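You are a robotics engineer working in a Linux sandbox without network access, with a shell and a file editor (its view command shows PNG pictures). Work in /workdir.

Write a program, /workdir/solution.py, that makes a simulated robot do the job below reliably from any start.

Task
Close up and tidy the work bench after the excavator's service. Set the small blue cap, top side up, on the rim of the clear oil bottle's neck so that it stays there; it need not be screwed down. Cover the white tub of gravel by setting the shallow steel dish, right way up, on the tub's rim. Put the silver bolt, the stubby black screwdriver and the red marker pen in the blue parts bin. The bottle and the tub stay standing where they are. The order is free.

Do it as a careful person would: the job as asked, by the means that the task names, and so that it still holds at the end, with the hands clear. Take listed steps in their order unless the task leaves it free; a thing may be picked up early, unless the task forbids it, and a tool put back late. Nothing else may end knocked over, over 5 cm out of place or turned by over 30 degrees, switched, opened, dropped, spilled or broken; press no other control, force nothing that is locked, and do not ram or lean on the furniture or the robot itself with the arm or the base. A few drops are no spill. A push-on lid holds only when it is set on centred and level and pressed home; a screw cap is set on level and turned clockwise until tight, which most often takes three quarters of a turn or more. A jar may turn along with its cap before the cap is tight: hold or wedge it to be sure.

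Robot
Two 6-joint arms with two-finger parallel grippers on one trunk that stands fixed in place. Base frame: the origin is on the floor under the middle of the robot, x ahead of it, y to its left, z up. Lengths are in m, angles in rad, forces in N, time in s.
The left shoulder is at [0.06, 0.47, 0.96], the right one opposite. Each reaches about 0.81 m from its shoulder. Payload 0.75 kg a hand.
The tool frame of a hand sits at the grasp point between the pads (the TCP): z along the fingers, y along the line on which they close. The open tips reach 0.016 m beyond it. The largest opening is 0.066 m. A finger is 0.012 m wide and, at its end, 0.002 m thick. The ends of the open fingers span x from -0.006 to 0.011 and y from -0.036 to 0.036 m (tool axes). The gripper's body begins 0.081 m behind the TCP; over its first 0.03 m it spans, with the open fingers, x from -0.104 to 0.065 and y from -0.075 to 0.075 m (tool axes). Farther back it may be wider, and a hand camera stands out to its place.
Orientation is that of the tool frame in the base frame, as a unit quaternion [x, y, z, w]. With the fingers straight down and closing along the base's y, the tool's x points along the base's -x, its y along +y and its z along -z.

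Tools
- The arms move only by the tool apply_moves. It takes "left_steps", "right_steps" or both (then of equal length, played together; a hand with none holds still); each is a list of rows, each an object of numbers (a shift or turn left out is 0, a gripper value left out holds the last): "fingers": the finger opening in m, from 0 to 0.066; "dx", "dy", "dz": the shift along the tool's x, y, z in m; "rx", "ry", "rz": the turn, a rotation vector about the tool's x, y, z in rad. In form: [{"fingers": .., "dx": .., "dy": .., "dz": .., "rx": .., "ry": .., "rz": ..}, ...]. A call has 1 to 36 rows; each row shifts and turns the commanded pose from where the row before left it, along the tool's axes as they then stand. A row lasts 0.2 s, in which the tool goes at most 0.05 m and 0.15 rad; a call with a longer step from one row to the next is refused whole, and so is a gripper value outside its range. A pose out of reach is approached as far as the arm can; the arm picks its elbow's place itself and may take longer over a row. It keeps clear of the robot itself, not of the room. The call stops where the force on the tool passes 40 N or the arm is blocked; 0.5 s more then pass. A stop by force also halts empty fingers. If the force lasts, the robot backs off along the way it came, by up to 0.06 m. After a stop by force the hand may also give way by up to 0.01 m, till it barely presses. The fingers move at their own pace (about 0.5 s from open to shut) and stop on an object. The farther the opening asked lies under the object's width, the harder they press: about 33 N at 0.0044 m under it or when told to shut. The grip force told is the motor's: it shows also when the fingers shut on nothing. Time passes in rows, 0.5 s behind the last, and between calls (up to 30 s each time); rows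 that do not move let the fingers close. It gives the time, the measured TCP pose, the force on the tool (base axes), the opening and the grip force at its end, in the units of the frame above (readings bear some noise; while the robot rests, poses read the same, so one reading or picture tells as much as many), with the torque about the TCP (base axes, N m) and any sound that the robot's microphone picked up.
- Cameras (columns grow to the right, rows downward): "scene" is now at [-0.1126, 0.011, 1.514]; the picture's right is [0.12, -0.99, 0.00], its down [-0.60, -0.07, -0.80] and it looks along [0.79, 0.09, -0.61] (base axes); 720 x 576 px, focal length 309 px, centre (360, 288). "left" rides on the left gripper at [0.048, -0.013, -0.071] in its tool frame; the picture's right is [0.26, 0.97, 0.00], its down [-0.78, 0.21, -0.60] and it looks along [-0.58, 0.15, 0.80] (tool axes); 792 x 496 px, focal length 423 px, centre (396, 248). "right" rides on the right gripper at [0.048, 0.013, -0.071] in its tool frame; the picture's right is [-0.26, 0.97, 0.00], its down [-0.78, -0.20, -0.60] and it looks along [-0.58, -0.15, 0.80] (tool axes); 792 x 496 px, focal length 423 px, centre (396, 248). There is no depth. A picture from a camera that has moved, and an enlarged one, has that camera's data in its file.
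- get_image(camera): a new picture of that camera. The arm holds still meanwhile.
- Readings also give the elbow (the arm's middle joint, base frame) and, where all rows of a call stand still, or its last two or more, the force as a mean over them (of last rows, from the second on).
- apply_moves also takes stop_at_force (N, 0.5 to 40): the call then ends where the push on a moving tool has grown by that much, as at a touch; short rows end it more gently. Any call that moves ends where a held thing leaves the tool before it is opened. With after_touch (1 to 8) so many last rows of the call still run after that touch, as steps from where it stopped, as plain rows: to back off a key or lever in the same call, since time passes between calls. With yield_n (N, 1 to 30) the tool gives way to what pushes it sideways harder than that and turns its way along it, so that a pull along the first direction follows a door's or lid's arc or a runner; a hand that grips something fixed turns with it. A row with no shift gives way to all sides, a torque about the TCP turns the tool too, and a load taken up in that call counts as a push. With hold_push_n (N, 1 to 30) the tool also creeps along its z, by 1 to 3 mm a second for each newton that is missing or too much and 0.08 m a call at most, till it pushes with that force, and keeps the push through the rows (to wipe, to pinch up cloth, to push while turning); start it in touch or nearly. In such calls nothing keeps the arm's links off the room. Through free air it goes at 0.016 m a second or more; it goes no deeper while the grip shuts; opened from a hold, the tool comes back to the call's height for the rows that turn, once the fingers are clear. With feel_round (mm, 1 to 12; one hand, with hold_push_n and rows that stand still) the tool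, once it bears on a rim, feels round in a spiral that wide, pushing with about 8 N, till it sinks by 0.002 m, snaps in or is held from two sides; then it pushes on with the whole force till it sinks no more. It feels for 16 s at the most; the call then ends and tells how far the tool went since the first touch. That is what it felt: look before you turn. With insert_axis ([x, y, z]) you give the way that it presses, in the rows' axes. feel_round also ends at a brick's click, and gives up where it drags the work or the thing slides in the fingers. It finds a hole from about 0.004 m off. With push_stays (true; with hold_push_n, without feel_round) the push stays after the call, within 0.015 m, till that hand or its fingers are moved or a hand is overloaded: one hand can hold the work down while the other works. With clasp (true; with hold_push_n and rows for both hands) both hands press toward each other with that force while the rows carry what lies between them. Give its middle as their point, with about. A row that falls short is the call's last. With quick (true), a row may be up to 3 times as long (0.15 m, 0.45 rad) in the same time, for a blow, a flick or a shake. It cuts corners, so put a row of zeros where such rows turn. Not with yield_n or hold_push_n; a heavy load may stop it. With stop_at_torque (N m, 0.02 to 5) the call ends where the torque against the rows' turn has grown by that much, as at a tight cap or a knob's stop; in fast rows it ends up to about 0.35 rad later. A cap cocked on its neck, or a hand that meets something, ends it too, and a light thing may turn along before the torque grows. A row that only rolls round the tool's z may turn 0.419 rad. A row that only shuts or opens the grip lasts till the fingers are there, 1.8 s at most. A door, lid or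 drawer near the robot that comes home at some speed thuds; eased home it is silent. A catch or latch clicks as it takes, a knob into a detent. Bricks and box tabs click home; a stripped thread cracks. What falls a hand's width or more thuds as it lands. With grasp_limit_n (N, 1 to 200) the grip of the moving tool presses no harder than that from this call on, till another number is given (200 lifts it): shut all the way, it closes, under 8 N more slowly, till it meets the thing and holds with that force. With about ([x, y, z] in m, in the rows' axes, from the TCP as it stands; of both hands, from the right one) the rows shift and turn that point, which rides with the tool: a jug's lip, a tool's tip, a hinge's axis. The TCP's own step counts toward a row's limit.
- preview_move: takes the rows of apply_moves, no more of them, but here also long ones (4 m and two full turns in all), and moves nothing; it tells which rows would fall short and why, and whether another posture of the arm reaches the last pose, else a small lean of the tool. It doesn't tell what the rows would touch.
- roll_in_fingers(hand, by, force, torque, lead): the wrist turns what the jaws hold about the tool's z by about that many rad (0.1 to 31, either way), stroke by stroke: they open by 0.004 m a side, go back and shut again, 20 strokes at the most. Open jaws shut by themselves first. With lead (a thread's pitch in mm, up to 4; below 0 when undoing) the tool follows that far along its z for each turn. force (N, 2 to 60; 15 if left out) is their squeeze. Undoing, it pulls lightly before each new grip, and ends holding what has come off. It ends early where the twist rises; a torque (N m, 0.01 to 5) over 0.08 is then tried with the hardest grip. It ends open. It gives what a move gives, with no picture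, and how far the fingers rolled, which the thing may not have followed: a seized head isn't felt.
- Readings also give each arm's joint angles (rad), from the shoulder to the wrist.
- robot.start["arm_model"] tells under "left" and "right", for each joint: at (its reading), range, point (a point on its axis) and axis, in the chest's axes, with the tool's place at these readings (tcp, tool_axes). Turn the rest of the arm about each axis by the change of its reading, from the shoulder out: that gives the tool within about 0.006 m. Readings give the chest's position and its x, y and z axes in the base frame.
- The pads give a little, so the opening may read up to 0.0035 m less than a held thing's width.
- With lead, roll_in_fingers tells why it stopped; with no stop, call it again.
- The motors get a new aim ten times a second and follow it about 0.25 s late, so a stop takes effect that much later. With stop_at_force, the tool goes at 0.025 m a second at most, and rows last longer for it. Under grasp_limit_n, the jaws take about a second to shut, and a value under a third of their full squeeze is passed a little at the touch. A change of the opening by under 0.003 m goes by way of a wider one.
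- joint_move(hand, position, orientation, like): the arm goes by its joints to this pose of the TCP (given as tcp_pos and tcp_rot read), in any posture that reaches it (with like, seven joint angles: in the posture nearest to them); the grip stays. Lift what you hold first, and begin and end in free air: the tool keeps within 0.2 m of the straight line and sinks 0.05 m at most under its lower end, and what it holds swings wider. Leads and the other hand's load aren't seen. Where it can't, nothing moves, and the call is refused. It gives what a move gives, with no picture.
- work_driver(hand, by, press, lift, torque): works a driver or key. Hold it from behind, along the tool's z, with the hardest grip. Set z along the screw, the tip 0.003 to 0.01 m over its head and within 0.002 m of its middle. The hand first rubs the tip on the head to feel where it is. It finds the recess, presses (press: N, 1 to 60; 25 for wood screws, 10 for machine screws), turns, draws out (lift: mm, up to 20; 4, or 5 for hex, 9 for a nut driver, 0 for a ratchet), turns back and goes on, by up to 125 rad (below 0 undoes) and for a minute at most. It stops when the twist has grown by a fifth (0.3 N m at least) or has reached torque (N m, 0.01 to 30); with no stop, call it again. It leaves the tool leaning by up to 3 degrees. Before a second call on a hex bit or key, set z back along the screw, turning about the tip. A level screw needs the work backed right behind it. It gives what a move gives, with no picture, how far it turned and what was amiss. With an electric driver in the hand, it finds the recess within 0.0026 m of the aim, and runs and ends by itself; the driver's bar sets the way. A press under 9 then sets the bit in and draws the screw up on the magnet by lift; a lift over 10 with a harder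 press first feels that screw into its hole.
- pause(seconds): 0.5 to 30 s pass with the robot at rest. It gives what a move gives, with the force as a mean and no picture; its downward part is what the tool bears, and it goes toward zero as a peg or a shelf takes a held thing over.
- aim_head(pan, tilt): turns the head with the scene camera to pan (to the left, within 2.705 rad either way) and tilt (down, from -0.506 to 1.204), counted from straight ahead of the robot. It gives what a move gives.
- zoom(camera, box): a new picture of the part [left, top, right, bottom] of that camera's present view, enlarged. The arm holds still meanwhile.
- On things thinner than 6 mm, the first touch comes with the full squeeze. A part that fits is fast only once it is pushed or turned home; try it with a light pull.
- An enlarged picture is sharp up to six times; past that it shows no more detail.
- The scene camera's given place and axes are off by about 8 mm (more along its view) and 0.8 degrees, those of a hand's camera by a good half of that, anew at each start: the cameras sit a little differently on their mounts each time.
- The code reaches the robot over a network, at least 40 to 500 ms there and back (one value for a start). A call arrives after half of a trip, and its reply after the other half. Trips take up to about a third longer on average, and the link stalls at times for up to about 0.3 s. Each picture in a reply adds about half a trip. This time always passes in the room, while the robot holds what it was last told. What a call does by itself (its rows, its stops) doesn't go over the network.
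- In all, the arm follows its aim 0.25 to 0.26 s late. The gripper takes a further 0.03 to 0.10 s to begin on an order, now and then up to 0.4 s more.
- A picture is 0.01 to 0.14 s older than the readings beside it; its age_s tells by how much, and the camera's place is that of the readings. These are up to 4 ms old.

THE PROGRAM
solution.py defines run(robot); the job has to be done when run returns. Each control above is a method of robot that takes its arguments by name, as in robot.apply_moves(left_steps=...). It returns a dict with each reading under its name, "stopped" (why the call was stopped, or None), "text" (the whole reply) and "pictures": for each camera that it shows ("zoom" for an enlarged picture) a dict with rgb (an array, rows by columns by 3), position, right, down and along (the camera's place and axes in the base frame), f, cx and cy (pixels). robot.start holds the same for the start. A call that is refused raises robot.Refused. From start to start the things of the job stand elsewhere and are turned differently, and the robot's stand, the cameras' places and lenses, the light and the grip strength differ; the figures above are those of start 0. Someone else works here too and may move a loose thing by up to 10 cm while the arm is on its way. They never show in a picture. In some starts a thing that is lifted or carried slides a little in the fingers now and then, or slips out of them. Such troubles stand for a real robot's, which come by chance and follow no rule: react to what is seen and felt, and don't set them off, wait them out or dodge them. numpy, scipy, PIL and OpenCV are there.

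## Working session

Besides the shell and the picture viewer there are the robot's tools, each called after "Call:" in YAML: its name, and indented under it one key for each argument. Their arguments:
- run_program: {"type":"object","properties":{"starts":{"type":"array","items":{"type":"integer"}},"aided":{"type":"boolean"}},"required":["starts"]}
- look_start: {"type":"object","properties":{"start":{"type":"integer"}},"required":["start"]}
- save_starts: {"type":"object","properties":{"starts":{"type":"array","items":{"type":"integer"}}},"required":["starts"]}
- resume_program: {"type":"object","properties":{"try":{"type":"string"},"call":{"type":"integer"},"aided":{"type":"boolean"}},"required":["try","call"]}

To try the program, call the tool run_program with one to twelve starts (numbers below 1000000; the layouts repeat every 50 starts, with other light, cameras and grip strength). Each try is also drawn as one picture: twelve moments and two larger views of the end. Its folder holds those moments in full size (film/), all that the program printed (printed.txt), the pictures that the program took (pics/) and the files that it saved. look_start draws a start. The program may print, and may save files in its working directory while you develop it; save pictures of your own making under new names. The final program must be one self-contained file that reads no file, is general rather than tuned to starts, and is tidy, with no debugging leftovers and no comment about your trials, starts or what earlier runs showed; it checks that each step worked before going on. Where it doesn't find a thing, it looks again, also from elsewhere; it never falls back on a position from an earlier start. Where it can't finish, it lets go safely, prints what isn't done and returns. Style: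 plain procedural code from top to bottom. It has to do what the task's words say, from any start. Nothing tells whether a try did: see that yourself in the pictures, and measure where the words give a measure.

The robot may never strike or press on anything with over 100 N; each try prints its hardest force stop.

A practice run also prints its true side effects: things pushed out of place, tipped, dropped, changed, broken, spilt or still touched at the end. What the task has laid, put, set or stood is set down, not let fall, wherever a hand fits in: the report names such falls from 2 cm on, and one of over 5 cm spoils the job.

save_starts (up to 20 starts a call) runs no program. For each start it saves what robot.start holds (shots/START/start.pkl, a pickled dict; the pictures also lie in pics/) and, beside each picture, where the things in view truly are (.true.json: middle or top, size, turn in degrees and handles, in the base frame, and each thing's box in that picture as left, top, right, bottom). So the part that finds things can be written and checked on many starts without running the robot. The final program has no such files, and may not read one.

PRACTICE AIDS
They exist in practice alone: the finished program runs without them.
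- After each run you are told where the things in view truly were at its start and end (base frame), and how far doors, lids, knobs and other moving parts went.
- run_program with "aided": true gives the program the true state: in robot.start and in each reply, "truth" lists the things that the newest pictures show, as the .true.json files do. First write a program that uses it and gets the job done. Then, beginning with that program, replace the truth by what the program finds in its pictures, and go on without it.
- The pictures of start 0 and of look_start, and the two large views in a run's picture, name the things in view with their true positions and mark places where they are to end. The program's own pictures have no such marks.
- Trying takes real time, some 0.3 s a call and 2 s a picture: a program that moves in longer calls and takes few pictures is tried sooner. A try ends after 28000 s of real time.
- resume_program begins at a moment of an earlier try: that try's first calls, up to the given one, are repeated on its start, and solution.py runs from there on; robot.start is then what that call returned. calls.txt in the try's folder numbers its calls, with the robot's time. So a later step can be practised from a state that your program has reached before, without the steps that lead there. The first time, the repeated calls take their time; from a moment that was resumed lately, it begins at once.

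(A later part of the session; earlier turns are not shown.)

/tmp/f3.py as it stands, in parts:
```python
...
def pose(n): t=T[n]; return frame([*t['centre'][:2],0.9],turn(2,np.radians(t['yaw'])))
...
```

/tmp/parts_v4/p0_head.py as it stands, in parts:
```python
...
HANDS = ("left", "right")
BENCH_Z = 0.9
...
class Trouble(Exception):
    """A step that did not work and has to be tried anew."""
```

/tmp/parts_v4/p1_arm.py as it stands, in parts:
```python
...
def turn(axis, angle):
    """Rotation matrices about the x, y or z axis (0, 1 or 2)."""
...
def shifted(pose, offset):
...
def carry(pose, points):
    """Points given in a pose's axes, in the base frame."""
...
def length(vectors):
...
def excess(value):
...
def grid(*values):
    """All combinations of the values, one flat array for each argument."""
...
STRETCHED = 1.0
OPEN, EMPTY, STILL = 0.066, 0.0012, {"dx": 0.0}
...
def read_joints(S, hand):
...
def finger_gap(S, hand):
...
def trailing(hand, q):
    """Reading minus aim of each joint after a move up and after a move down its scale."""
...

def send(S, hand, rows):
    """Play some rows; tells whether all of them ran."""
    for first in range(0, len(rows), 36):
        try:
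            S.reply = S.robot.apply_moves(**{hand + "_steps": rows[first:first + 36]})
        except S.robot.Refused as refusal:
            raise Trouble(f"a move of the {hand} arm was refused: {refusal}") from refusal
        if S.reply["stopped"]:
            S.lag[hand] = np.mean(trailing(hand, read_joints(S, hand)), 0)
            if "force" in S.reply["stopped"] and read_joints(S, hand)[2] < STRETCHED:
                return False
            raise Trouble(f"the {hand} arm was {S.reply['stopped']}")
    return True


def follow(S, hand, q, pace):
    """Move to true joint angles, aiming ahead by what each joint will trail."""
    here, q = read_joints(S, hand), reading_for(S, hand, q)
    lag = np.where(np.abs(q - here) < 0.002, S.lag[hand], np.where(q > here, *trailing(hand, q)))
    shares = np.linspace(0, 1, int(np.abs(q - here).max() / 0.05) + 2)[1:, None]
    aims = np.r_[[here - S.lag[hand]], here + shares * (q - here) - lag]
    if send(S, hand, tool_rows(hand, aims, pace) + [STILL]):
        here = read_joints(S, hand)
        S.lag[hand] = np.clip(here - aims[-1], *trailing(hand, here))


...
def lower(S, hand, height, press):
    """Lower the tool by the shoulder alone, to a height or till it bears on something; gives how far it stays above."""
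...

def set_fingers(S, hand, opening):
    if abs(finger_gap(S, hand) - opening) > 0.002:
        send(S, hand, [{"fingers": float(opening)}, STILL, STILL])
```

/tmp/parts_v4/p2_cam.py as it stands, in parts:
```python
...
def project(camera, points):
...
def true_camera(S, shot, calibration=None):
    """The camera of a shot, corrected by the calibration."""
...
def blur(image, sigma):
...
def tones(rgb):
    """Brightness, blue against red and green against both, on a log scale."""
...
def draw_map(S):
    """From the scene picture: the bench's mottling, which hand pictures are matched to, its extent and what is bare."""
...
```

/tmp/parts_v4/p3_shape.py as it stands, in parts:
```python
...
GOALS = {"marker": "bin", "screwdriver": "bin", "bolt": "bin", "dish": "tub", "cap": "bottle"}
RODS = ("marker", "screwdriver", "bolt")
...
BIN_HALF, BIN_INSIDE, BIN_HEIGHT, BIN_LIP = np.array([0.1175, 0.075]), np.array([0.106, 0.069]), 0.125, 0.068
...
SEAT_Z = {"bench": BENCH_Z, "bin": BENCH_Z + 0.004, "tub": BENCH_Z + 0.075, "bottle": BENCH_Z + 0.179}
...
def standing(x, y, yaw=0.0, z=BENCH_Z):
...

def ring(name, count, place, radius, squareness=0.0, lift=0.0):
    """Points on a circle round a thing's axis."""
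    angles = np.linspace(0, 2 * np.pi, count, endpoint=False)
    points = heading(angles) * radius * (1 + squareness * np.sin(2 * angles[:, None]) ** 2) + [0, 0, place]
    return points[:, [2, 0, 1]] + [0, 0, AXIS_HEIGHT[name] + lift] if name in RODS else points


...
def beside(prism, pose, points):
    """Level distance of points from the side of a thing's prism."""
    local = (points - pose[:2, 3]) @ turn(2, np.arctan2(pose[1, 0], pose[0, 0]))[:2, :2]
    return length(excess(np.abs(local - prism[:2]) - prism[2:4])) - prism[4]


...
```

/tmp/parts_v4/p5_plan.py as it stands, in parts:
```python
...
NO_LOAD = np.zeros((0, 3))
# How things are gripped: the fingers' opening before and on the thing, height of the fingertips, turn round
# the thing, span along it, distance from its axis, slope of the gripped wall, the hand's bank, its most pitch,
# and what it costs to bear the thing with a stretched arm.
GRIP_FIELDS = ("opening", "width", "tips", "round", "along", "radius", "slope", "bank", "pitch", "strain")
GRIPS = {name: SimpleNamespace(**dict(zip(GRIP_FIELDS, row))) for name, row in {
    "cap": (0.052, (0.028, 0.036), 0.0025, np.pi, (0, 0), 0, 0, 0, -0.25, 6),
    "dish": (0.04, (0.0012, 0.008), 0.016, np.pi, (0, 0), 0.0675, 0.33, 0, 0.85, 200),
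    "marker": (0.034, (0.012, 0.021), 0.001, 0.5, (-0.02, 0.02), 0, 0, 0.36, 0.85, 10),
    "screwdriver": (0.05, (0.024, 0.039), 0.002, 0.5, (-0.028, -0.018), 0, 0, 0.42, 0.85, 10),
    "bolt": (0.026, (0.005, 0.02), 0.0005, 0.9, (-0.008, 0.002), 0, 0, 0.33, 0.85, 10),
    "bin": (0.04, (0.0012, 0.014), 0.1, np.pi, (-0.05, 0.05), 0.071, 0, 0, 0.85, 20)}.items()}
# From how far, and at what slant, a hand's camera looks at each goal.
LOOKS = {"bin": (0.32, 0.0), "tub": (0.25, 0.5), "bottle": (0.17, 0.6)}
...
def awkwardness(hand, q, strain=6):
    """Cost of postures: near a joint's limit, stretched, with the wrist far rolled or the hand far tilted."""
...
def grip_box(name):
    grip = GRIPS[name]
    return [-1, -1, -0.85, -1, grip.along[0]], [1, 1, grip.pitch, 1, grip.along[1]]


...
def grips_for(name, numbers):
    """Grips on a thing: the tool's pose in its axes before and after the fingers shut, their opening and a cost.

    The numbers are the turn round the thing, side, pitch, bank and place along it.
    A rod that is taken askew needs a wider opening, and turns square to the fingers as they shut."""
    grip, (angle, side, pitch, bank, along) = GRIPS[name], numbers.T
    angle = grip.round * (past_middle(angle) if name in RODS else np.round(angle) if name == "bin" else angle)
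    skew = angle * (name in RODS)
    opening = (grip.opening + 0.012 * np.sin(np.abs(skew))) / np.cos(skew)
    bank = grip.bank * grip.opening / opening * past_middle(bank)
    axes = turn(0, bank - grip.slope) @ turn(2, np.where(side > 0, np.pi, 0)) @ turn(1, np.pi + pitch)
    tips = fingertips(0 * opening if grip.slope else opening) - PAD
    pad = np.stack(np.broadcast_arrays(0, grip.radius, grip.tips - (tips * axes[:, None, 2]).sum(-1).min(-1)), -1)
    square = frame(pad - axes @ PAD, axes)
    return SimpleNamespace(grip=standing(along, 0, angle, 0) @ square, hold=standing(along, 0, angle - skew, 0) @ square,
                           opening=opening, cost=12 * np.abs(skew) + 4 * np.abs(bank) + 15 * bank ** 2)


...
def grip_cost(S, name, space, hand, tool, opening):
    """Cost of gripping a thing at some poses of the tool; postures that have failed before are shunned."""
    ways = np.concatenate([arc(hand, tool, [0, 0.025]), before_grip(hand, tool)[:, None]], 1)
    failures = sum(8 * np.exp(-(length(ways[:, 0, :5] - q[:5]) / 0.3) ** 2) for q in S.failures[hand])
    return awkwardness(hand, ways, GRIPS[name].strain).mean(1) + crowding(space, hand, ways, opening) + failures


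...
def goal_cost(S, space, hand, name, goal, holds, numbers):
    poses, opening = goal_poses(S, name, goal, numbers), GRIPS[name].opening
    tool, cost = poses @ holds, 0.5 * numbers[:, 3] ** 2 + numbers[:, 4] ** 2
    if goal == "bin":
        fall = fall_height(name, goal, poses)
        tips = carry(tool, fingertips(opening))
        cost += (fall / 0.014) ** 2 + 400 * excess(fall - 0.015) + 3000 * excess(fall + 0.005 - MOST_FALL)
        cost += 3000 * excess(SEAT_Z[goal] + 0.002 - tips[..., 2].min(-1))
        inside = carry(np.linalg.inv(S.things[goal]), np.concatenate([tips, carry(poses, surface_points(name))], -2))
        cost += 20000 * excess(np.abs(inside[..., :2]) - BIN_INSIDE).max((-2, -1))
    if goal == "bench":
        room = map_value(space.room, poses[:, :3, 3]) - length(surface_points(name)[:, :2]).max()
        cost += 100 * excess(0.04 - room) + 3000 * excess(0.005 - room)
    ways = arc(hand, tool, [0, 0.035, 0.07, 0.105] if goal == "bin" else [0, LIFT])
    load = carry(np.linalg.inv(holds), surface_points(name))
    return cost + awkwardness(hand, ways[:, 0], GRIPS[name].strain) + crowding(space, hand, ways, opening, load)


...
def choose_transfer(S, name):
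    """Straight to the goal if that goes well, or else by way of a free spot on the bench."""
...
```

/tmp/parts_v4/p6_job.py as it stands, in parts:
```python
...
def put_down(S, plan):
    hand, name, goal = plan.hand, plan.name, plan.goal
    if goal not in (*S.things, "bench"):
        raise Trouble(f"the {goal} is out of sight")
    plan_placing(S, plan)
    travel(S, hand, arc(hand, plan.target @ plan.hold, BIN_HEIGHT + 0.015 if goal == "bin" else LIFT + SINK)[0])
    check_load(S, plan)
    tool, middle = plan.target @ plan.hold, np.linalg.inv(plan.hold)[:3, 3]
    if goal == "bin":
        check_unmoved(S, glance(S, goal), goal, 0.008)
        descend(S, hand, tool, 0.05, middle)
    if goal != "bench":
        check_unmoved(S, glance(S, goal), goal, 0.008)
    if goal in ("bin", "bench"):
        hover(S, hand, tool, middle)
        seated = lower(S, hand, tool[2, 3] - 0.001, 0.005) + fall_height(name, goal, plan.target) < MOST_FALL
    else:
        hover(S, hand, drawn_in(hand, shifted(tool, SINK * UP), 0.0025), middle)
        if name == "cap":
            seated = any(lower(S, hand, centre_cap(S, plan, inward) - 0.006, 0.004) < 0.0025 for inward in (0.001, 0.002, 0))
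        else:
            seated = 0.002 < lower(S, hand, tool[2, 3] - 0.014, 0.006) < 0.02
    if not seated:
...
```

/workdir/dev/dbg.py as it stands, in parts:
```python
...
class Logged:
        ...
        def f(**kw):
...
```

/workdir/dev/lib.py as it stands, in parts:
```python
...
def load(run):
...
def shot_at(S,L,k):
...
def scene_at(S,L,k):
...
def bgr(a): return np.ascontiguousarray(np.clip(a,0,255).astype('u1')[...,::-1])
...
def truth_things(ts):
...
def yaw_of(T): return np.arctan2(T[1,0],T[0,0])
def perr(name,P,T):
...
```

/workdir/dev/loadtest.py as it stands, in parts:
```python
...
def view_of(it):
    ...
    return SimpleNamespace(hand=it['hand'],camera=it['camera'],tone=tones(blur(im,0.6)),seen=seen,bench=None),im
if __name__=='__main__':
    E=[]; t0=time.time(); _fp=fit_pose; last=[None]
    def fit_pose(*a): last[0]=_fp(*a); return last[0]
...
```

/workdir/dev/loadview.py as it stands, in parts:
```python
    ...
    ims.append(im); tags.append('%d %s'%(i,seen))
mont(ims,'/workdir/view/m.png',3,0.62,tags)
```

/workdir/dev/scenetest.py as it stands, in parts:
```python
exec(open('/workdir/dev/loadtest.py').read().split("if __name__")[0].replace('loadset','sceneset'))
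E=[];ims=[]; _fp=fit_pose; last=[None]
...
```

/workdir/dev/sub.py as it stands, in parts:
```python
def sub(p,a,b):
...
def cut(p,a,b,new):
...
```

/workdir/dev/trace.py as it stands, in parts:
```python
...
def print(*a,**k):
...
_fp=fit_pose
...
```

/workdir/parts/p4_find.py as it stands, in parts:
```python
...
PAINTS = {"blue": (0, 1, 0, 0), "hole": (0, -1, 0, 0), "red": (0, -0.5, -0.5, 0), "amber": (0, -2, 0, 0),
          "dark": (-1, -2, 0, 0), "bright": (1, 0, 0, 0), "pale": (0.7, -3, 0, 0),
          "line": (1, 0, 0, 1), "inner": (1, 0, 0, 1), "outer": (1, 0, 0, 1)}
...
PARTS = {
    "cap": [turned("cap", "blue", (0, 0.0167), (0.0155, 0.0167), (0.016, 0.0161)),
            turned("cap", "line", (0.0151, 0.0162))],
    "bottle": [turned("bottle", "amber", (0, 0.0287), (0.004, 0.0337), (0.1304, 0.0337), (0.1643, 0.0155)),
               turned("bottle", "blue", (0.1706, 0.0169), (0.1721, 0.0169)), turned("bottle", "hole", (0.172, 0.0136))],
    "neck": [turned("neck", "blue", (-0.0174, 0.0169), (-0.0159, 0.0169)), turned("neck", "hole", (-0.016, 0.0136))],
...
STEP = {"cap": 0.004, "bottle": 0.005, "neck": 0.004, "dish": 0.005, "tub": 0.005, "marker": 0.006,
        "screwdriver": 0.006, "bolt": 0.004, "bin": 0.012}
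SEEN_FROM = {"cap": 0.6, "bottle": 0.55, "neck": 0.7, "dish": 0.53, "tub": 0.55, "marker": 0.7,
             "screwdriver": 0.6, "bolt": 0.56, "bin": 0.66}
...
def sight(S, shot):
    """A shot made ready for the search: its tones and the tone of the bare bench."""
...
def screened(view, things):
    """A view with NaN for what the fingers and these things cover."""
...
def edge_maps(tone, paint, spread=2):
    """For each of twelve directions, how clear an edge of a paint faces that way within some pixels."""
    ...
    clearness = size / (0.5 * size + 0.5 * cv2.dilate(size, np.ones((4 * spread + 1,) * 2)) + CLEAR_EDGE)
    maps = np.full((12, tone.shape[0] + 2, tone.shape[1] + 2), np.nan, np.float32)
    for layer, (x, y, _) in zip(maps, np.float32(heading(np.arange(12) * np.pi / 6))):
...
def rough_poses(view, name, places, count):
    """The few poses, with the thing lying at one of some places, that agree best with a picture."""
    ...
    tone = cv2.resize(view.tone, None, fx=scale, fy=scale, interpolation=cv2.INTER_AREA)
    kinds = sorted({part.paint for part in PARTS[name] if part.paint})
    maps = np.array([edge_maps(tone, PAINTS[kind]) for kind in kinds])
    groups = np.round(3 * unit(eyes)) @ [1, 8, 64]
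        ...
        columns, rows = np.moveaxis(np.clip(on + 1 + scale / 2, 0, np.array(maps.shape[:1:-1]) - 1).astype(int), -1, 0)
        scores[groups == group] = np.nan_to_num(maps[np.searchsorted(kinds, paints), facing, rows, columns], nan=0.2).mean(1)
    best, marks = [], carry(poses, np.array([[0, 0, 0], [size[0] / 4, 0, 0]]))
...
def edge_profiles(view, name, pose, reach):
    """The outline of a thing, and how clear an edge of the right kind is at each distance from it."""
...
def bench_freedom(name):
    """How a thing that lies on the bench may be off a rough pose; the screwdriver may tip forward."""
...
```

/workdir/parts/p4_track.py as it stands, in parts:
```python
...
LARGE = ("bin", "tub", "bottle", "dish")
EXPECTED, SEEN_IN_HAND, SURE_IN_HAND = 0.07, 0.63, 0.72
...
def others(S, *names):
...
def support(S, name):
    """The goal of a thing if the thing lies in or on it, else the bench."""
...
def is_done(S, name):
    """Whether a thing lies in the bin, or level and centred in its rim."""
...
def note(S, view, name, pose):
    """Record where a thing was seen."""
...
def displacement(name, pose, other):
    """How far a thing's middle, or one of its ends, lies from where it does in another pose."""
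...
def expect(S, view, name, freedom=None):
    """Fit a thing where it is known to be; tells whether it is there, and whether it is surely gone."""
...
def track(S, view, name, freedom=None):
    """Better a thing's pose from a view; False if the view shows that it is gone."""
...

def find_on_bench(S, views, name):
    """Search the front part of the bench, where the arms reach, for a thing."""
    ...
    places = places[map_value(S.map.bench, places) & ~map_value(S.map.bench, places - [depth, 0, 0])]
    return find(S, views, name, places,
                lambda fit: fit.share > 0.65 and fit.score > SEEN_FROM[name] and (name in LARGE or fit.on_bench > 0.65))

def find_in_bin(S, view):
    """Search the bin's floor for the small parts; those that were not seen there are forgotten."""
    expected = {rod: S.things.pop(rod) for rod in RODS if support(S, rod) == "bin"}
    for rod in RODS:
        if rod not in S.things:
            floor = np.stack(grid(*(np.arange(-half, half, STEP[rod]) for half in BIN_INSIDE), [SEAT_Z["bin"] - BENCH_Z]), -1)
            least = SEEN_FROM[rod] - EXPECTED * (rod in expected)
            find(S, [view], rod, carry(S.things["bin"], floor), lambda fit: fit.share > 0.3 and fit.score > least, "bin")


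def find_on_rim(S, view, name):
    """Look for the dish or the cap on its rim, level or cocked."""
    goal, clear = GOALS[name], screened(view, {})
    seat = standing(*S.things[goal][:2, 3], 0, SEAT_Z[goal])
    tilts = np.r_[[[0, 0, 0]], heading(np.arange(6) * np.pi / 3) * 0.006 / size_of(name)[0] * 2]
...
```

```bash
cd /workdir && cat > dev/binset.py <<'E'
exec(open('/workdir/dev/lib.py').read())
items=[]
for d in sorted(glob.glob('/workdir/runs/01[3-9]_*/log.pkl')+glob.glob('/workdir/runs/02*/log.pkl')):
    run=d.split('/')[-2]+'/'
    try: L=load(run)
    except Exception: continue
    T={}; first=None
    for k,e in enumerate(L):
        T.update(truth_things(e[2].get('truth') or []))
        if str(e[1].get('tag')).startswith('inspect'):
            st=pickle.loads(e[1]['state']); S=SimpleNamespace(**st)
            if 'bin' not in st['things'] or e[1]['camera']!='left': continue
            shot=shot_at(S,L,k); cam=true_camera(S,shot)
            if length(project(cam,S.things['bin'][None,:3,3])[0]-cam.centre)>250: continue
            items.append(dict(run=run,k=k,hand=shot.hand,jpg=list(e[2]['pictures'].values())[0]['rgb'],seen=np.packbits(shot.seen),camera=cam,things=S.things,truth=dict(T)))
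pickle.dump(items,open('/tmp/binset.pkl','wb')); print(len(items))
E
cat > dev/bintest.py <<'E'
exec(open('/workdir/dev/loadtest.py').read().split("if __name__")[0].replace('loadset','binset'))
if len(sys.argv)>1: exec(sys.argv[1])
_f=find; R={r:([],[]) for r in RODS}
for i,it in enumerate(items):
    TS=SimpleNamespace(things=it['truth']); inside=[r for r in RODS if support(TS,r)=='bin']
    if len(inside)<2 or (len(inside)==2 and i%2): continue
    view,im=view_of(it); S=SimpleNamespace(things={k:v for k,v in it['things'].items() if k not in RODS}); track(S,view,'bin'); ref=(S.things['bin']-it['truth']['bin'])[:2,3]
    def find(S,views,name,places,good,*a):
        fits=[]
        def g(fit):
            ok=name in inside and length((fit.pose-it['truth'][name])[:2,3]-ref)<0.012
            if fit.share>0.3: fits.append((ok,fit.score))
            return ok and fit.share>0.3
        r=_f(S,views,name,places,g,*a); t=max([s for ok,s in fits if ok],default=0)
        if name in inside:
            R[name][0].append(t)
            if t<SEEN_FROM[name]: print(i,it['run'],it['k'],name,'%.2f'%t)
        else: R[name][1].append(max([s for ok,s in fits],default=0))
        return r
    find_in_bin(S,view)
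for r,(a,b) in R.items(): print(r,len(a),'true',np.sort(a)[:8].round(2),np.median(a).round(2),'absent',np.sort(b)[::-1][:5].round(2))
E
python3 dev/binset.py; (python3 dev/bintest.py > /tmp/a.txt &  python3 dev/bintest.py 'PAINTS["bright"]=(1,-1,0,0)' > /tmp/b.txt; wait); cat /tmp/a.txt /tmp/b.txt
```

```text
115
5 013_start11/ 176 marker 0.68
5 013_start11/ 176 screwdriver 0.57
46 014_start2/ 191 bolt 0.56
74 015_start27/ 120 bolt 0.54
75 015_start27/ 282 bolt 0.49
84 017_start13/ 194 bolt 0.00
87 017_start2/ 191 marker 0.65
96 017_start29/ 175 bolt 0.00
97 017_start29/ 187 bolt 0.00
98 017_start29/ 316 bolt 0.00
marker 57 true [0.65 0.68 0.75 0.77 0.79 0.79 0.79 0.8 ] 0.86 absent []
screwdriver 55 true [0.57 0.72 0.73 0.75 0.76 0.77 0.77 0.79] 0.83 absent [0.41 0.37]
bolt 40 true [0.   0.   0.   0.   0.49 0.54 0.56 0.58] 0.7 absent [0.55 0.51 0.5  0.49 0.49]
5 013_start11/ 176 marker 0.69
5 013_start11/ 176 screwdriver 0.60
84 017_start13/ 194 bolt 0.00
87 017_start2/ 191 marker 0.68
96 017_start29/ 175 bolt 0.00
97 017_start29/ 187 bolt 0.00
98 017_start29/ 316 bolt 0.00
marker 57 true [0.68 0.69 0.76 0.78 0.8  0.81 0.81 0.81] 0.85 absent []
screwdriver 55 true [0.6  0.74 0.74 0.77 0.78 0.79 0.79 0.81] 0.85 absent [0.41 0.4 ]
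bolt 40 true [0.   0.   0.   0.   0.57 0.59 0.62 0.66] 0.76 absent [0.58 0.56 0.55 0.55 0.52]
```

```bash
cd /workdir && cat > /tmp/v.py <<'E'
exec(open('/workdir/dev/loadtest.py').read().split("if __name__")[0].replace('loadset','binset'))
PAINTS["bright"]=(1,-1,0,0); ims=[]
for i in (84,96,98):
    it=items[i]; view,im=view_of(it); S=SimpleNamespace(things={k:v for k,v in it['things'].items() if k not in RODS}); track(S,view,'bin'); ref=(S.things['bin']-it['truth']['bin'])[:3,3]*[1,1,0]
    find_in_bin(S,view); clear=screened(view,others(S,'bolt','bin')); im=bgr(im); im[~clear.seen]=im[~clear.seen]//2+np.uint8([0,60,0])
    T=shifted(it['truth']['bolt'],ref); T[2,3]=SEAT_Z['bin']; f=fit_pose(clear,'bolt',T,bench_freedom('bolt')); print(i,f.score,f.share,it['truth']['bolt'][2,3],perr('bolt',f.pose,T))
    points,normals,offsets,prof=edge_profiles(clear,'bolt',f.pose,0.01); px=project(view.camera,carry(f.pose,points)); c=px.mean(0)
    im=cv2.resize(cv2.getRectSubPix(im,(160,140),tuple(map(float,c))),None,fx=2.5,fy=2.5)
    for p,v in zip((px-c+[80,70])*2.5,prof[len(offsets)//2]): cv2.circle(im,tuple(np.int32(p)),2,(255,0,255) if np.isnan(v) else (0,int(255*min(1,2*v)),int(255*min(1,2-2*v))),-1,cv2.LINE_AA)
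    ims.append(im)
cv2.imwrite('/workdir/view/m.png',np.hstack(ims))
E
python3 /tmp/v.py
```

```text
84 0.8784745110646603 0.48717948717948717 0.903 [-1.4997 -0.2659  2.4424]
96 0.7882391959601752 0.5294117647058824 0.904 [-2.8964  2.4248  1.8332]
98 0.8124674451248615 0.6890756302521008 0.904 [-1.702   1.9255  1.4942]
```

View /workdir/view/m.png

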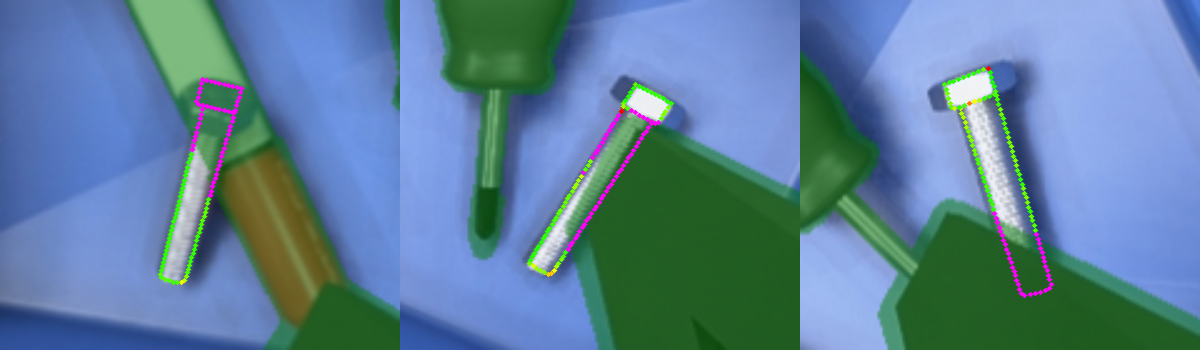

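```bash
cd /workdir && cat > /tmp/ed.py <<'E'
exec(open('/workdir/dev/sub.py').read())
cut('parts/p4_track.py','def find_in_bin','def find_on_rim','''def find_in_bin(S, view):
    """Search the bin's floor for the small parts, harder where they were put; those not seen there are forgotten."""
    expected = {rod: S.things.pop(rod) for rod in RODS if support(S, rod) == "bin"}
    for rod in [rod for rod in RODS if rod not in S.things]:
        floor = np.stack(grid(*(np.arange(-half, half, STEP[rod]) for half in BIN_INSIDE), [SEAT_Z["bin"] - BENCH_Z]), -1)
        floor = carry(S.things["bin"], floor)
        searches = [(floor, SEEN_FROM[rod] + EXPECTED)]
        if rod in expected:
            searches += [(floor[length((floor - expected[rod][:3, 3])[:, :2]) < reach], SEEN_FROM[rod] - EXPECTED * share)
                         for reach, share in ((0.025, 0), (0.25, 1), (0.025, 1))]
        any(find(S, [view], rod, places, lambda fit: fit.share > 0.3 and fit.score > least, "bin") for places, least in searches)


''')
cut('parts/p4_track.py','        searches = [(floor','def find_on_rim','''        least = SEEN_FROM[rod] + (-EXPECTED if rod in expected else EXPECTED)
        areas = [floor, floor[length((floor - expected[rod][:3, 3])[:, :2]) < 0.025]] if rod in expected else [floor]
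        find(S, [view], rod, areas, lambda fit: fit.share > 0.3 and fit.score > least, "bin")


''')
cut('parts/p4_track.py','def find(S','def find_on_bench','''def find(S, views, name, areas, good, within=None):
    """Search views for a thing in some areas, given as places, and record the best of the good fits."""
    found = []
    for view, places in itertools.product(views, areas):
        clear = screened(view, {} if name in LARGE else others(S, name, within))
        near = places[length(places - view.camera.pose[:3, 3]) < (0.5 if view.hand else np.inf)]
        fits = [fit_pose(clear, name, guess, bench_freedom(name)) for guess in rough_poses(clear, name, near, 6)]
        found += [(fit, clear) for fit in fits if good(fit)]
    if found:
        fit, clear = max(found, key=lambda pair: pair[0].merit)
        note(S, clear, name, fit.pose)
    return bool(found)


''')
sub('parts/p4_track.py','return find(S, views, name, places,','return find(S, views, name, [places],')
E
python3 /tmp/ed.py
sed -i "s/S=SimpleNamespace(things={k:v for k,v in it\['things'\].items() if k not in RODS}); track/S=SimpleNamespace(things={k:v for k,v in it['things'].items() if k not in RODS or k in inside}); track/" dev/bintest.py
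cat > dev/benchset.py <<'E'
exec(open('/workdir/dev/lib.py').read())
os.makedirs('/tmp/bench',exist_ok=True); done=set()
for d in sorted(glob.glob('/workdir/runs/01[3-9]_*/log.pkl')+glob.glob('/workdir/runs/02*/log.pkl')):
    run=d.split('/')[-2]+'/'; n=int(run[:-1].split('start')[1])
    if n in done or os.path.exists('/tmp/bench/%d.pkl'%n): continue
    try: L=load(run)
    except Exception: continue
    zs=[i for i,e in enumerate(L) if e[0]=='zoom']
    if len(zs)<16: continue
    done.add(n); k=zs[8]; j=min(i for i in range(k,len(L)) if 'state' in L[i][1]); T={}
    for e in L[:k+8]: T.update(truth_things(e[2].get('truth') or []))
    pickle.dump(dict(n=n,entries=[(e[0],{},{'pictures':e[2]['pictures']},None) for e in L[k:k+8]],calibration=pickle.loads(L[j][1]['state'])['calibration'],truth=T),open('/tmp/bench/%d.pkl'%n,'wb'))
print(len(done))
E
cat > dev/benchtest.py <<'E'
exec(open('/workdir/dev/lib.py').read())
names=sys.argv[1].split(',')
if len(sys.argv)>2: exec(sys.argv[2])
_f=find; R={r:([],[]) for r in names}
for f in sorted(glob.glob('/tmp/bench/*.pkl')):
    it=pickle.load(open(f,'rb')); S=SimpleNamespace(calibration=it['calibration'],things={}); S.scene=scene_at(S,it['entries'],0); draw_map(S); view=sight(S,S.scene); T=it['truth']
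    def find(S,views,name,places,good,*a):
        fits=[]
        def g(fit):
            ok=name in T and length((fit.pose-T[name])[:2,3])<0.02
            if fit.share>0.65 and (name in LARGE or fit.on_bench>0.65): fits.append((ok,fit.score))
            return good(fit)
        r=_f(S,views,name,places,g,*a)
        if name in names: R[name][0].append((round(max([s for ok,s in fits if ok],default=0),2),it['n'])); R[name][1].append((round(max([s for ok,s in fits if not ok],default=0),2),it['n']))
        return r
    for name in LARGE+RODS+('cap',):
        if name in names or name in LARGE and set(names)-set(LARGE): find_on_bench(S,[view],name)
fm=lambda l:' '.join('%.2f(%d)'%x for x in l)
for r,(a,b) in R.items(): print(r,len(a),'true',fm(sorted(a)[:7]),'median %.2f'%np.median([x[0] for x in a]),'| false',fm(sorted(b)[::-1][:5]))
E
python3 dev/benchset.py; (python3 dev/benchtest.py marker,screwdriver,bolt,dish > /tmp/a.txt &  python3 dev/benchtest.py marker,screwdriver,bolt,dish 'PAINTS["bright"]=(1,-1,0,0); PARTS["dish"][2].paint=None' > /tmp/b.txt; wait); cat /tmp/a.txt /tmp/b.txt
```

```text
32
Still running in the background as job /tmp/bash_jobs.1000/11b460cca7e3 (pid 18261).
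```

```bash
cd /workdir && cat > /tmp/ed.py <<'E'
exec(open('/workdir/dev/sub.py').read())
cut('parts/p5_plan.py',"# How things are gripped","# From how far",'''# How things are gripped: the fingers' opening before and on the thing, height of the fingertips, turn round
# the thing, span along it, distance from its axis, slope of the gripped wall, the hand's bank, its range of pitch,
# and what it costs to lift the thing and to set it down with a stretched arm.
GRIP_FIELDS = ("opening", "width", "tips", "round", "along", "radius", "slope", "bank", "pitch", "strain")
GRIPS = {name: SimpleNamespace(**dict(zip(GRIP_FIELDS, row))) for name, row in {
    "cap": (0.052, (0.028, 0.036), 0.0025, np.pi, (0, 0), 0, 0, 0, (-0.85, -0.25), (6, 6)),
    "dish": (0.04, (0.0012, 0.008), 0.016, np.pi, (0, 0), 0.0675, 0.33, 0, (-0.45, 0.85), (1200, 150)),
    "marker": (0.034, (0.012, 0.021), 0.001, 0.5, (-0.02, 0.02), 0, 0, 0.36, (-0.85, 0.85), (10, 10)),
    "screwdriver": (0.05, (0.024, 0.039), 0.002, 0.5, (-0.028, -0.018), 0, 0, 0.42, (-0.85, 0.85), (10, 10)),
    "bolt": (0.026, (0.005, 0.02), 0.0005, 0.9, (-0.008, 0.002), 0, 0, 0.33, (-0.85, 0.85), (10, 10)),
    "bin": (0.04, (0.0012, 0.014), 0.1, np.pi, (-0.05, 0.05), 0.071, 0, 0, (-0.85, 0.85), (20, 20))}.items()}
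''')
sub('parts/p5_plan.py','return [-1, -1, -0.85, -1, grip.along[0]], [1, 1, grip.pitch, 1, grip.along[1]]','return [-1, -1, grip.pitch[0], -1, grip.along[0]], [1, 1, grip.pitch[1], 1, grip.along[1]]')
sub('parts/p5_plan.py','awkwardness(hand, ways, GRIPS[name].strain).mean(1)','awkwardness(hand, ways, GRIPS[name].strain[0]).mean(1)')
sub('parts/p5_plan.py','awkwardness(hand, ways[:, 0], GRIPS[name].strain)','awkwardness(hand, ways[:, 0], GRIPS[name].strain[1])')
cut('parts/p1_arm.py','def send(','def follow','''def play(S, hand, rows):
    """Play some rows; gives the reason if they were stopped."""
    for first in range(0, len(rows), 36):
        try:
            S.reply = S.robot.apply_moves(**{hand + "_steps": rows[first:first + 36]})
        except S.robot.Refused as refusal:
            raise Trouble(f"a move of the {hand} arm was refused: {refusal}") from refusal
        if S.reply["stopped"]:
            S.lag[hand] = np.mean(trailing(hand, read_joints(S, hand)), 0)
            break
    return S.reply["stopped"]


def send(S, hand, rows):
    """Move an arm; tells whether it went all the way. Only a stretched arm may be stopped without a fault."""
    stopped = play(S, hand, rows)
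    if stopped and ("force" not in stopped or read_joints(S, hand)[2] > STRETCHED):
        raise Trouble(f"the {hand} arm was {stopped}")
    return not stopped


''')
s=open('/workdir/parts/p1_arm.py').read(); s=s[:s.index('def set_fingers')]+'''def set_fingers(S, hand, opening):
    """Open or shut the fingers; a stop halts them, and then the order is given again."""
    for _ in range(6):
        if abs(finger_gap(S, hand) - opening) < 0.002 or not play(S, hand, [{"fingers": float(opening)}, STILL, STILL]):
            return
    raise Trouble(f"the {hand} fingers do not move")


'''
open('/workdir/parts/p1_arm.py','w').write(s)
sub('parts/p6_job.py','seated = 0.002 < lower(S, hand, tool[2, 3] - 0.014, 0.006) < 0.02','seated = 0.002 < lower(S, hand, tool[2, 3] - 0.02, 0.006) < 0.047')
E
python3 /tmp/ed.py; cat dev/plan_all.py | head -30
```

```text
exec(open('/workdir/dev/lib.py').read())
import time
def clearance(S,plan,T,gap):
    """smallest distance of gripper points from the bin's walls"""
    pts=np.r_[GRIPPER,CAMERA_BODY+MOUNT[plan.hand][:3,3],np.concatenate([finger_points(FINGER_EDGES,s,gap) for s in(-1,1)]),carry(np.linalg.inv(plan.hold),surface_points(plan.name))]
    p=carry(T,pts); B=S.things['bin']
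    return min(np.hypot(excess(beside(pr,B,p[:,:2])),excess(p[:,2]-B[2,3]-pr[5])).min() for pr in PRISMS['bin'])
names=sys.argv[2].split(',') if len(sys.argv)>2 else list(GOALS)
for n in eval(sys.argv[1]):
    things=layout(n)
    if len(things)<8: print(n,'missing',set(TN.values())-set(things)); 
    S=SimpleNamespace(things=things,detours=dict.fromkeys(GOALS,0),sources=dict(things),failures={h:[] for h in HANDS})
    cam=camera_of(pickle.load(open(f'/workdir/shots/{n}/start.pkl','rb'))['pictures']['scene'])
    X=cell_points(SimpleNamespace(corner=MAP_CORNER),np.stack(np.meshgrid(np.arange(MAP_SHAPE[1]),np.arange(MAP_SHAPE[0])),-1))
    bench=(X[...,0]>min(T[0,3] for T in things.values())-0.03)&(np.abs(X[...,1])<0.6)
    S.map=SimpleNamespace(camera=cam,bare=bench,bench=bench)
    B=things['bin']; out='%2d bin %.2f %.2f %4d r %.2f|'%(n,B[0,3],B[1,3],np.degrees(yaw_of(B)),length(B[:2,3]-SHOULDER['left'][:2]))
    for name in names:
        if name not in things or GOALS[name] not in things: continue
        p=choose_transfer(S,name); first=p
        if p.goal=='bench' and p.cost<1e3:
            S.things[name]=p.target; S.detours[name]+=1; p=choose_transfer(S,name)
        q0=joints_for(first.hand,S.sources[name]@first.grip); q1=joints_for(p.hand,p.target@p.hold)
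        out+=' %s%s %s%4.1f e%.2f/%.2f'%(name[:2],'*' if first is not p else ' ',p.hand[0],min(p.cost,99),q0[2],q1[2])
        if name in RODS: out+=' f%2.0f c%2.0f|'%(1000*fall_height(name,'bin',p.target),1000*clearance(S,p,p.target@p.hold,GRIPS[name].opening))
        S.things[name]=standing(*p.target[:2,3],yaw_of(p.target),SEAT_Z[p.goal])
    print(out,flush=True)
```

```bash
cd /workdir && cat /tmp/bash_jobs.1000/11b460cca7e3/stdout /tmp/bash_jobs.1000/11b460cca7e3/stderr | tail -12; (python3 dev/plan_all.py "range(0,20)" dish > /tmp/a.txt & python3 dev/plan_all.py "range(20,40)" dish > /tmp/b.txt; wait); cat /tmp/a.txt /tmp/b.txt | sed -E 's/ bin.*\| di/ /' | paste - - - -
```

```text
32
marker 32 true 0.00(32) 0.81(7) 0.81(20) 0.82(18) 0.82(25) 0.82(33) 0.83(9) median 0.85 | false 0.70(27) 0.64(14) 0.62(6) 0.60(34) 0.60(23)
screwdriver 32 true 0.67(25) 0.68(4) 0.68(21) 0.69(22) 0.72(14) 0.72(31) 0.73(18) median 0.81 | false 0.48(10) 0.47(33) 0.47(5) 0.46(20) 0.45(21)
bolt 32 true 0.69(12) 0.70(9) 0.70(34) 0.72(4) 0.72(16) 0.72(26) 0.72(29) median 0.77 | false 0.39(4) 0.00(34) 0.00(33) 0.00(32) 0.00(31)
dish 32 true 0.57(15) 0.60(34) 0.63(22) 0.64(19) 0.64(32) 0.65(14) 0.65(17) median 0.66 | false 0.38(27) 0.37(33) 0.37(21) 0.37(16) 0.36(24)
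marker 32 true 0.00(32) 0.77(7) 0.77(18) 0.79(25) 0.79(33) 0.79(34) 0.80(15) median 0.84 | false 0.68(27) 0.63(14) 0.60(6) 0.59(23) 0.58(30)
screwdriver 32 true 0.68(4) 0.68(25) 0.70(22) 0.71(21) 0.74(18) 0.75(14) 0.78(17) median 0.82 | false 0.49(10) 0.46(33) 0.46(20) 0.46(6) 0.46(5)
bolt 32 true 0.69(4) 0.72(12) 0.72(34) 0.73(9) 0.74(16) 0.74(27) 0.74(29) median 0.78 | false 0.59(2) 0.50(27) 0.46(31) 0.45(20) 0.38(4)
dish 32 true 0.63(15) 0.66(6) 0.67(31) 0.68(34) 0.70(22) 0.72(2) 0.72(4) median 0.73 | false 0.41(16) 0.39(4) 0.38(17) 0.38(7) 0.38(6)
 0   l13.3 e0.91/1.40	 1   r 1.6 e1.00/1.21	 2   r 5.5 e1.02/1.00	 3   r 3.1 e1.00/1.70
 4   l 1.6 e1.05/0.99	 5   r 3.7 e1.00/1.69	 6   l 2.4 e1.52/0.99	 7   r 1.7 e0.98/1.45
 8   l 0.5 e1.39/0.99	 9   r 0.3 e1.03/1.95	10   r 3.6 e1.02/1.00	11   r 2.8 e0.98/1.04
12   r 3.6 e0.96/1.86	13   l 1.2 e1.01/0.99	14   l 1.7 e1.12/0.97	15   r38.4 e0.79/1.75
16 * r 0.3 e1.08/1.11	17   r 4.1 e1.00/1.84	18   l 0.8 e1.48/1.00	19   l52.7 e0.76/1.29
20 * r 2.7 e1.21/1.55	21   l 4.2 e1.00/0.95	22   r 2.6 e1.00/1.14	23   l 5.5 e1.30/0.89
24   r 3.5 e0.96/1.90	25 * r 7.4 e1.00/1.23	26   r 0.3 e1.16/1.70	27 * r 0.4 e0.98/1.00
28 * r 0.9 e1.02/1.00	29 * r 0.3 e1.00/1.00	30 * r 0.3 e1.00/1.06	31   l 2.1 e1.07/0.99
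32 * r 0.3 e0.96/1.07	33   l21.3 e1.24/0.70	34   l 1.1 e1.00/1.49	35   r 3.1 e1.00/1.02
36   l 2.9 e1.00/1.14	37   r 1.1 e1.00/1.30	38   l 4.8 e1.23/0.91	39   l 1.6 e0.99/1.14
```

```bash
cd /workdir && cat > /tmp/ed.py <<'E'
exec(open('/workdir/dev/sub.py').read())
s=open('/workdir/parts/p5_plan.py').read()
s=s.replace('(-0.85, -0.25)','-0.25').replace('(-0.45, 0.85)','0.85').replace('(-0.85, 0.85)','0.85').replace('its range of pitch','its most pitch')
open('/workdir/parts/p5_plan.py','w').write(s)
sub('parts/p5_plan.py','return [-1, -1, grip.pitch[0], -1, grip.along[0]], [1, 1, grip.pitch[1], 1, grip.along[1]]','return [-1, -1, -0.85, -1, grip.along[0]], [1, 1, grip.pitch, 1, grip.along[1]]')
sub('parts/p5_plan.py','''    return SimpleNamespace(grip=standing(along, 0, angle, 0) @ square, hold=standing(along, 0, angle - skew, 0) @ square,
                           opening=opening, cost=12 * np.abs(skew) + 4 * np.abs(bank) + 15 * bank ** 2)''','''    seen_edge_on = excess(-0.35 - pitch) * (name == "dish")
    return SimpleNamespace(grip=standing(along, 0, angle, 0) @ square, hold=standing(along, 0, angle - skew, 0) @ square,
                           opening=opening, cost=12 * np.abs(skew) + 4 * np.abs(bank) + 15 * bank ** 2 + 10 * seen_edge_on)''')
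sub('parts/p4_track.py','''    expected = {rod: S.things.pop(rod) for rod in RODS if support(S, rod) == "bin"}
''','''    expected = {rod: S.things.pop(rod) for rod in RODS if support(S, rod) == "bin"}
    # On the blue floor, steel stands out by its colour as much as by its brightness.
    view = SimpleNamespace(**{**vars(view), "tone": view.tone - view.tone[..., 1:2] * np.float32([1, 0, 0])})
''')
E
python3 /tmp/ed.py; sed -i 's/print(out,flush=True)/print(out,"p%.1f"%first.numbers[2],flush=True)/' dev/plan_all.py
cat > dev/grasptest.py <<'E'
exec(open('/workdir/dev/lib.py').read())
name=sys.argv[1]; out=[]
for d in sorted(glob.glob('/workdir/runs/01[57]_*/log.pkl')):
    run=d.split('/')[-2]+'/'; L=load(run); T={}
    ks={int(l.split()[0]) for l in open(d[:-7]+'trace.txt') if re.match(r' *\d+ expect %s (left|right)'%name,l)}
    for k,e in enumerate(L):
        T.update(truth_things(e[2].get('truth') or []))
        if k in ks and 'state' in e[1]:
            S=SimpleNamespace(**pickle.loads(e[1]['state'])); shot=shot_at(S,L,k); view=SimpleNamespace(hand=shot.hand,camera=true_camera(S,shot),tone=tones(blur(shot.rgb,0.6)),seen=shot.seen,bench=None); row=[]
            for paint in (None,'outer'):
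                PARTS['dish'][2].paint=paint; f=expect(S,view,name); row+=[f.score,f.share,f.there or f.gone,1000*displacement(name,f.pose,S.things[name])]
            out.append(row)
out=np.array(out); 
for c in (0,4):
    o=out[out[:,c+2]>0]; print(len(o),'of',len(out),'score',np.sort(o[:,c])[:6].round(2),np.median(o[:,c]).round(2),'disp',np.sort(o[:,c+3])[::-1][:6].round(1),np.median(o[:,c+3]).round(1))
E
(python3 dev/plan_all.py "[0,2,15,19,21,23,33,38,25,31,3,5]" dish > /tmp/a.txt; python3 dev/grasptest.py dish >> /tmp/a.txt) & python3 dev/bintest.py > /tmp/b.txt; wait; sed -E 's/ bin.*\| di/ /' /tmp/a.txt; cat /tmp/b.txt
```

```text
 0   l 6.1 e0.97/1.18 p-0.7
 2   r 3.7 e0.99/1.83 p-0.6
15   r 8.0 e0.96/1.37 p-0.6
19   l 5.8 e0.97/1.46 p-0.6
21   l 4.2 e1.00/0.95 p0.8
23   l 5.5 e1.32/0.89 p0.8
33   l16.0 e1.06/0.80 p-0.8
38   l 4.8 e1.23/0.91 p0.8
25 * r 7.4 e1.00/1.21 p0.6
31   l 2.1 e1.07/0.99 p0.7
 3   r 3.2 e0.99/1.58 p-0.5
 5   r 3.7 e1.00/1.46 p0.8
46 of 66 score [0.53 0.54 0.55 0.57 0.57 0.57] 0.64 disp [4.9 4.3 3.9 3.8 3.7 3.6] 1.3
46 of 66 score [0.51 0.54 0.54 0.54 0.54 0.55] 0.61 disp [5.3 4.1 4.1 3.7 3.7 3.6] 1.1
5 013_start11/ 176 marker 0.69
87 017_start2/ 191 marker 0.68
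96 017_start29/ 175 bolt 0.31
97 017_start29/ 187 bolt 0.00
98 017_start29/ 316 bolt 0.00
marker 57 true [0.68 0.69 0.76 0.78 0.8  0.81 0.81 0.81] 0.85 absent []
screwdriver 55 true [0.61 0.7  0.75 0.76 0.77 0.77 0.77 0.78] 0.85 absent [0.43 0.39]
bolt 40 true [0.   0.   0.31 0.57 0.59 0.62 0.66 0.66] 0.76 absent [0.58 0.55 0.55 0.52 0.51]
```

```bash
cd /workdir && cat > /tmp/ed.py <<'E'
exec(open('/workdir/dev/sub.py').read())
cut('parts/p4_track.py','        areas = [floor','def find_on_rim','''        guesses = [standing(*expected[rod][:2, 3], yaw_of(expected[rod]), SEAT_Z["bin"])] if rod in expected else []
        find(S, [view], rod, floor, lambda fit: fit.share > 0.3 and fit.score > least, "bin", guesses)


''')
cut('parts/p4_track.py','def find(S','        found += [(fit','''def find(S, views, name, places, good, within=None, guesses=()):
    """Search views for a thing at some places and poses, and record the best of the good fits."""
    found = []
    for view in views:
        clear = screened(view, {} if name in LARGE else others(S, name, within))
        near = places[length(places - view.camera.pose[:3, 3]) < (0.5 if view.hand else np.inf)]
        fits = [fit_pose(clear, name, guess, bench_freedom(name)) for guess in (*guesses, *rough_poses(clear, name, near, 6))]
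''')
sub('parts/p4_track.py','return find(S, views, name, [places],','return find(S, views, name, places,')
sub('parts/p4_track.py','small parts, harder where they were put; those not seen there are forgotten.','small parts; those that are not seen there are forgotten.')
sub('parts/p3_shape.py','''def ring(name''','''def yaw_of(pose):
    return np.arctan2(pose[1, 0], pose[0, 0])


def ring(name''')
sub('parts/p3_shape.py','turn(2, np.arctan2(pose[1, 0], pose[0, 0]))','turn(2, yaw_of(pose))')
sub('parts/p4_find.py','"dish": 0.53','"dish": 0.5')
E
python3 /tmp/ed.py; sed -n '/^def find_in_bin/,/^def find_on_rim/p' parts/p4_track.py; python3 dev/bintest.py 'items=items[80:]'; grep -h "on rim dish" runs/01[3-7]*/trace.txt | wc -l
```

```text
def find_in_bin(S, view):
    """Search the bin's floor for the small parts; those that are not seen there are forgotten."""
    expected = {rod: S.things.pop(rod) for rod in RODS if support(S, rod) == "bin"}
    # On the blue floor, steel stands out by its colour as much as by its brightness.
    view = SimpleNamespace(**{**vars(view), "tone": view.tone - view.tone[..., 1:2] * np.float32([1, 0, 0])})
    for rod in [rod for rod in RODS if rod not in S.things]:
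        floor = np.stack(grid(*(np.arange(-half, half, STEP[rod]) for half in BIN_INSIDE), [SEAT_Z["bin"] - BENCH_Z]), -1)
        floor = carry(S.things["bin"], floor)
        least = SEEN_FROM[rod] + (-EXPECTED if rod in expected else EXPECTED)
        guesses = [standing(*expected[rod][:2, 3], yaw_of(expected[rod]), SEAT_Z["bin"])] if rod in expected else []
        find(S, [view], rod, floor, lambda fit: fit.share > 0.3 and fit.score > least, "bin", guesses)


def find_on_rim(S, view, name):
7 017_start2/ 191 marker 0.68
17 017_start29/ 187 bolt 0.00
18 017_start29/ 316 bolt 0.00
marker 19 true [0.68 0.81 0.82 0.82 0.83 0.85 0.85 0.85] 0.86 absent []
screwdriver 19 true [0.77 0.78 0.78 0.79 0.8  0.82 0.82 0.83] 0.85 absent []
bolt 13 true [0.   0.   0.67 0.72 0.78 0.78 0.8  0.81] 0.8 absent [0.55 0.55 0.51 0.5  0.46]
27
```

```bash
cd /workdir && cat > dev/rimtest.py <<'E'
exec(open('/workdir/dev/lib.py').read())
out=[];sc=[]; _fp=fit_pose; fits=[]
def fit_pose(*a): fits.append(_fp(*a)); return fits[-1]
for d in sorted(glob.glob('/workdir/runs/01[57]_*/log.pkl')):
    run=d.split('/')[-2]+'/'; L=load(run)
    for k in [int(l.split()[0]) for l in open(d[:-7]+'trace.txt') if 'on rim dish' in l]:
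        row=[];r2=[]
        for paint in (None,'outer'):
            S=SimpleNamespace(**pickle.loads(L[k][1]['state'])); shot=shot_at(S,L,k); view=SimpleNamespace(hand=shot.hand,camera=true_camera(S,shot),tone=tones(blur(shot.rgb,0.6)),seen=shot.seen,bench=None)
            PARTS['dish'][2].paint=paint; fits.clear(); find_on_rim(S,view,'dish'); f=max(fits,key=lambda f:f.merit)
            row+=[f.score,1000*(f.pose[2,3]-SEAT_Z['tub']),length(f.pose[:2,2]),is_done(S,'dish')]
            z=[i for i in range(k,len(L)) if L[i][0]=='zoom'][:8]
            if len(z)==8 and z[7]==z[0]+7 and 'dish' in S.things:
                shot=scene_at(S,L,z[0]); v=SimpleNamespace(hand=None,camera=true_camera(S,shot),tone=tones(blur(shot.rgb,0.6)),seen=shot.seen,bench=None); r2.append(expect(S,v,'dish').score)
        out.append(row); sc+=[r2] if len(r2)==2 else []
out=np.array(out)
for c in (0,4): print(len(out),'score',np.sort(out[:,c])[:4].round(2),np.median(out[:,c]).round(2),'z',np.sort(out[:,c+1])[[0,-3,-2,-1]].round(1),'tilt',np.sort(out[:,c+2])[-4:].round(3),'done',out[:,c+3].sum())
print(np.sort(sc,0)[:4].T.round(2))
E
python3 dev/rimtest.py
```

```text
17 score [0.64 0.65 0.66 0.67] 0.68 z [-2.1  0.9  1.   4.3] tilt [0.017 0.022 0.033 0.074] done 16.0
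17 score [0.62 0.63 0.65 0.66] 0.67 z [-2.2  1.   1.   4.2] tilt [0.022 0.023 0.033 0.075] done 16.0
[[0.55 0.58 0.62 0.63]
 [0.51 0.54 0.54 0.55]]
```

```bash
cd /workdir && cat > /tmp/m.py <<'E'
exec(open('/workdir/dev/lib.py').read())
import tracemalloc,resource
it=pickle.load(open('/tmp/bench/29.pkl','rb')); S=SimpleNamespace(calibration=it['calibration'],things={},detours=dict.fromkeys(GOALS,0),sources={},failures={h:[] for h in HANDS})
tracemalloc.start()
def rep(n):
    c,p=tracemalloc.get_traced_memory(); print(n,c>>20,p>>20,resource.getrusage(0).ru_maxrss>>10,end=' | '); tracemalloc.reset_peak()
rep('start'); S.scene=scene_at(S,it['entries'],0); rep('scene'); draw_map(S); rep('map'); view=sight(S,S.scene); rep('sight')
for name in LARGE+RODS+('cap',): find_on_bench(S,[view],name); rep(name)
del view
for name in ('marker','dish'): S.sources[name]=S.things[name]; choose_transfer(S,name); rep('plan '+name)
E
python3 /tmp/m.py
```

```text
start 0 0 93 | scene 12 28 124 | map 20 131 240 | sight 58 172 311 | bin 58 161 311 | tub 58 319 462 | bottle 58 420 563 | dish 58 420 563 | marker 58 262 563 | screwdriver 58 238 563 | bolt 58 299 563 | cap 58 424 585 | plan marker 20 66 585 | plan dish 20 67 585 | 
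```

```bash
cd /workdir && cat > /tmp/ed.py <<'E'
exec(open('/workdir/dev/sub.py').read())
sub('parts/p4_find.py','tone.shape[1] + 2), np.nan, np.float32)','tone.shape[1] + 2), np.nan, np.float16)')
sub('parts/p4_find.py','''    kinds = sorted({part.paint for part in PARTS[name] if part.paint})
    maps = np.array([edge_maps(tone, PAINTS[kind]) for kind in kinds])''','''    kinds = sorted({PAINTS[part.paint] for part in PARTS[name] if part.paint})
    maps = np.array([edge_maps(tone, kind) for kind in kinds])''')
sub('parts/p4_find.py','''        scores[groups == group] = np.nan_to_num(maps[np.searchsorted(kinds, paints), facing, rows, columns], nan=0.2).mean(1)''','''        edges = maps[[kinds.index(PAINTS[paint]) for paint in paints], facing, rows, columns]
        scores[groups == group] = np.nan_to_num(np.float32(edges), nan=0.2).mean(1)''')
E
python3 /tmp/ed.py; python3 /tmp/m.py; dev/build.sh dev/dbg.py dev/trace.py
```

```text
start 0 0 92 | scene 12 28 124 | map 20 131 240 | sight 58 172 311 | bin 58 157 311 | tub 58 237 361 | bottle 58 282 412 | dish 58 197 412 | marker 58 190 412 | screwdriver 58 177 412 | bolt 58 229 412 | cap 58 274 435 | plan marker 20 66 435 | plan dish 20 67 435 | 1858 solution.py
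```

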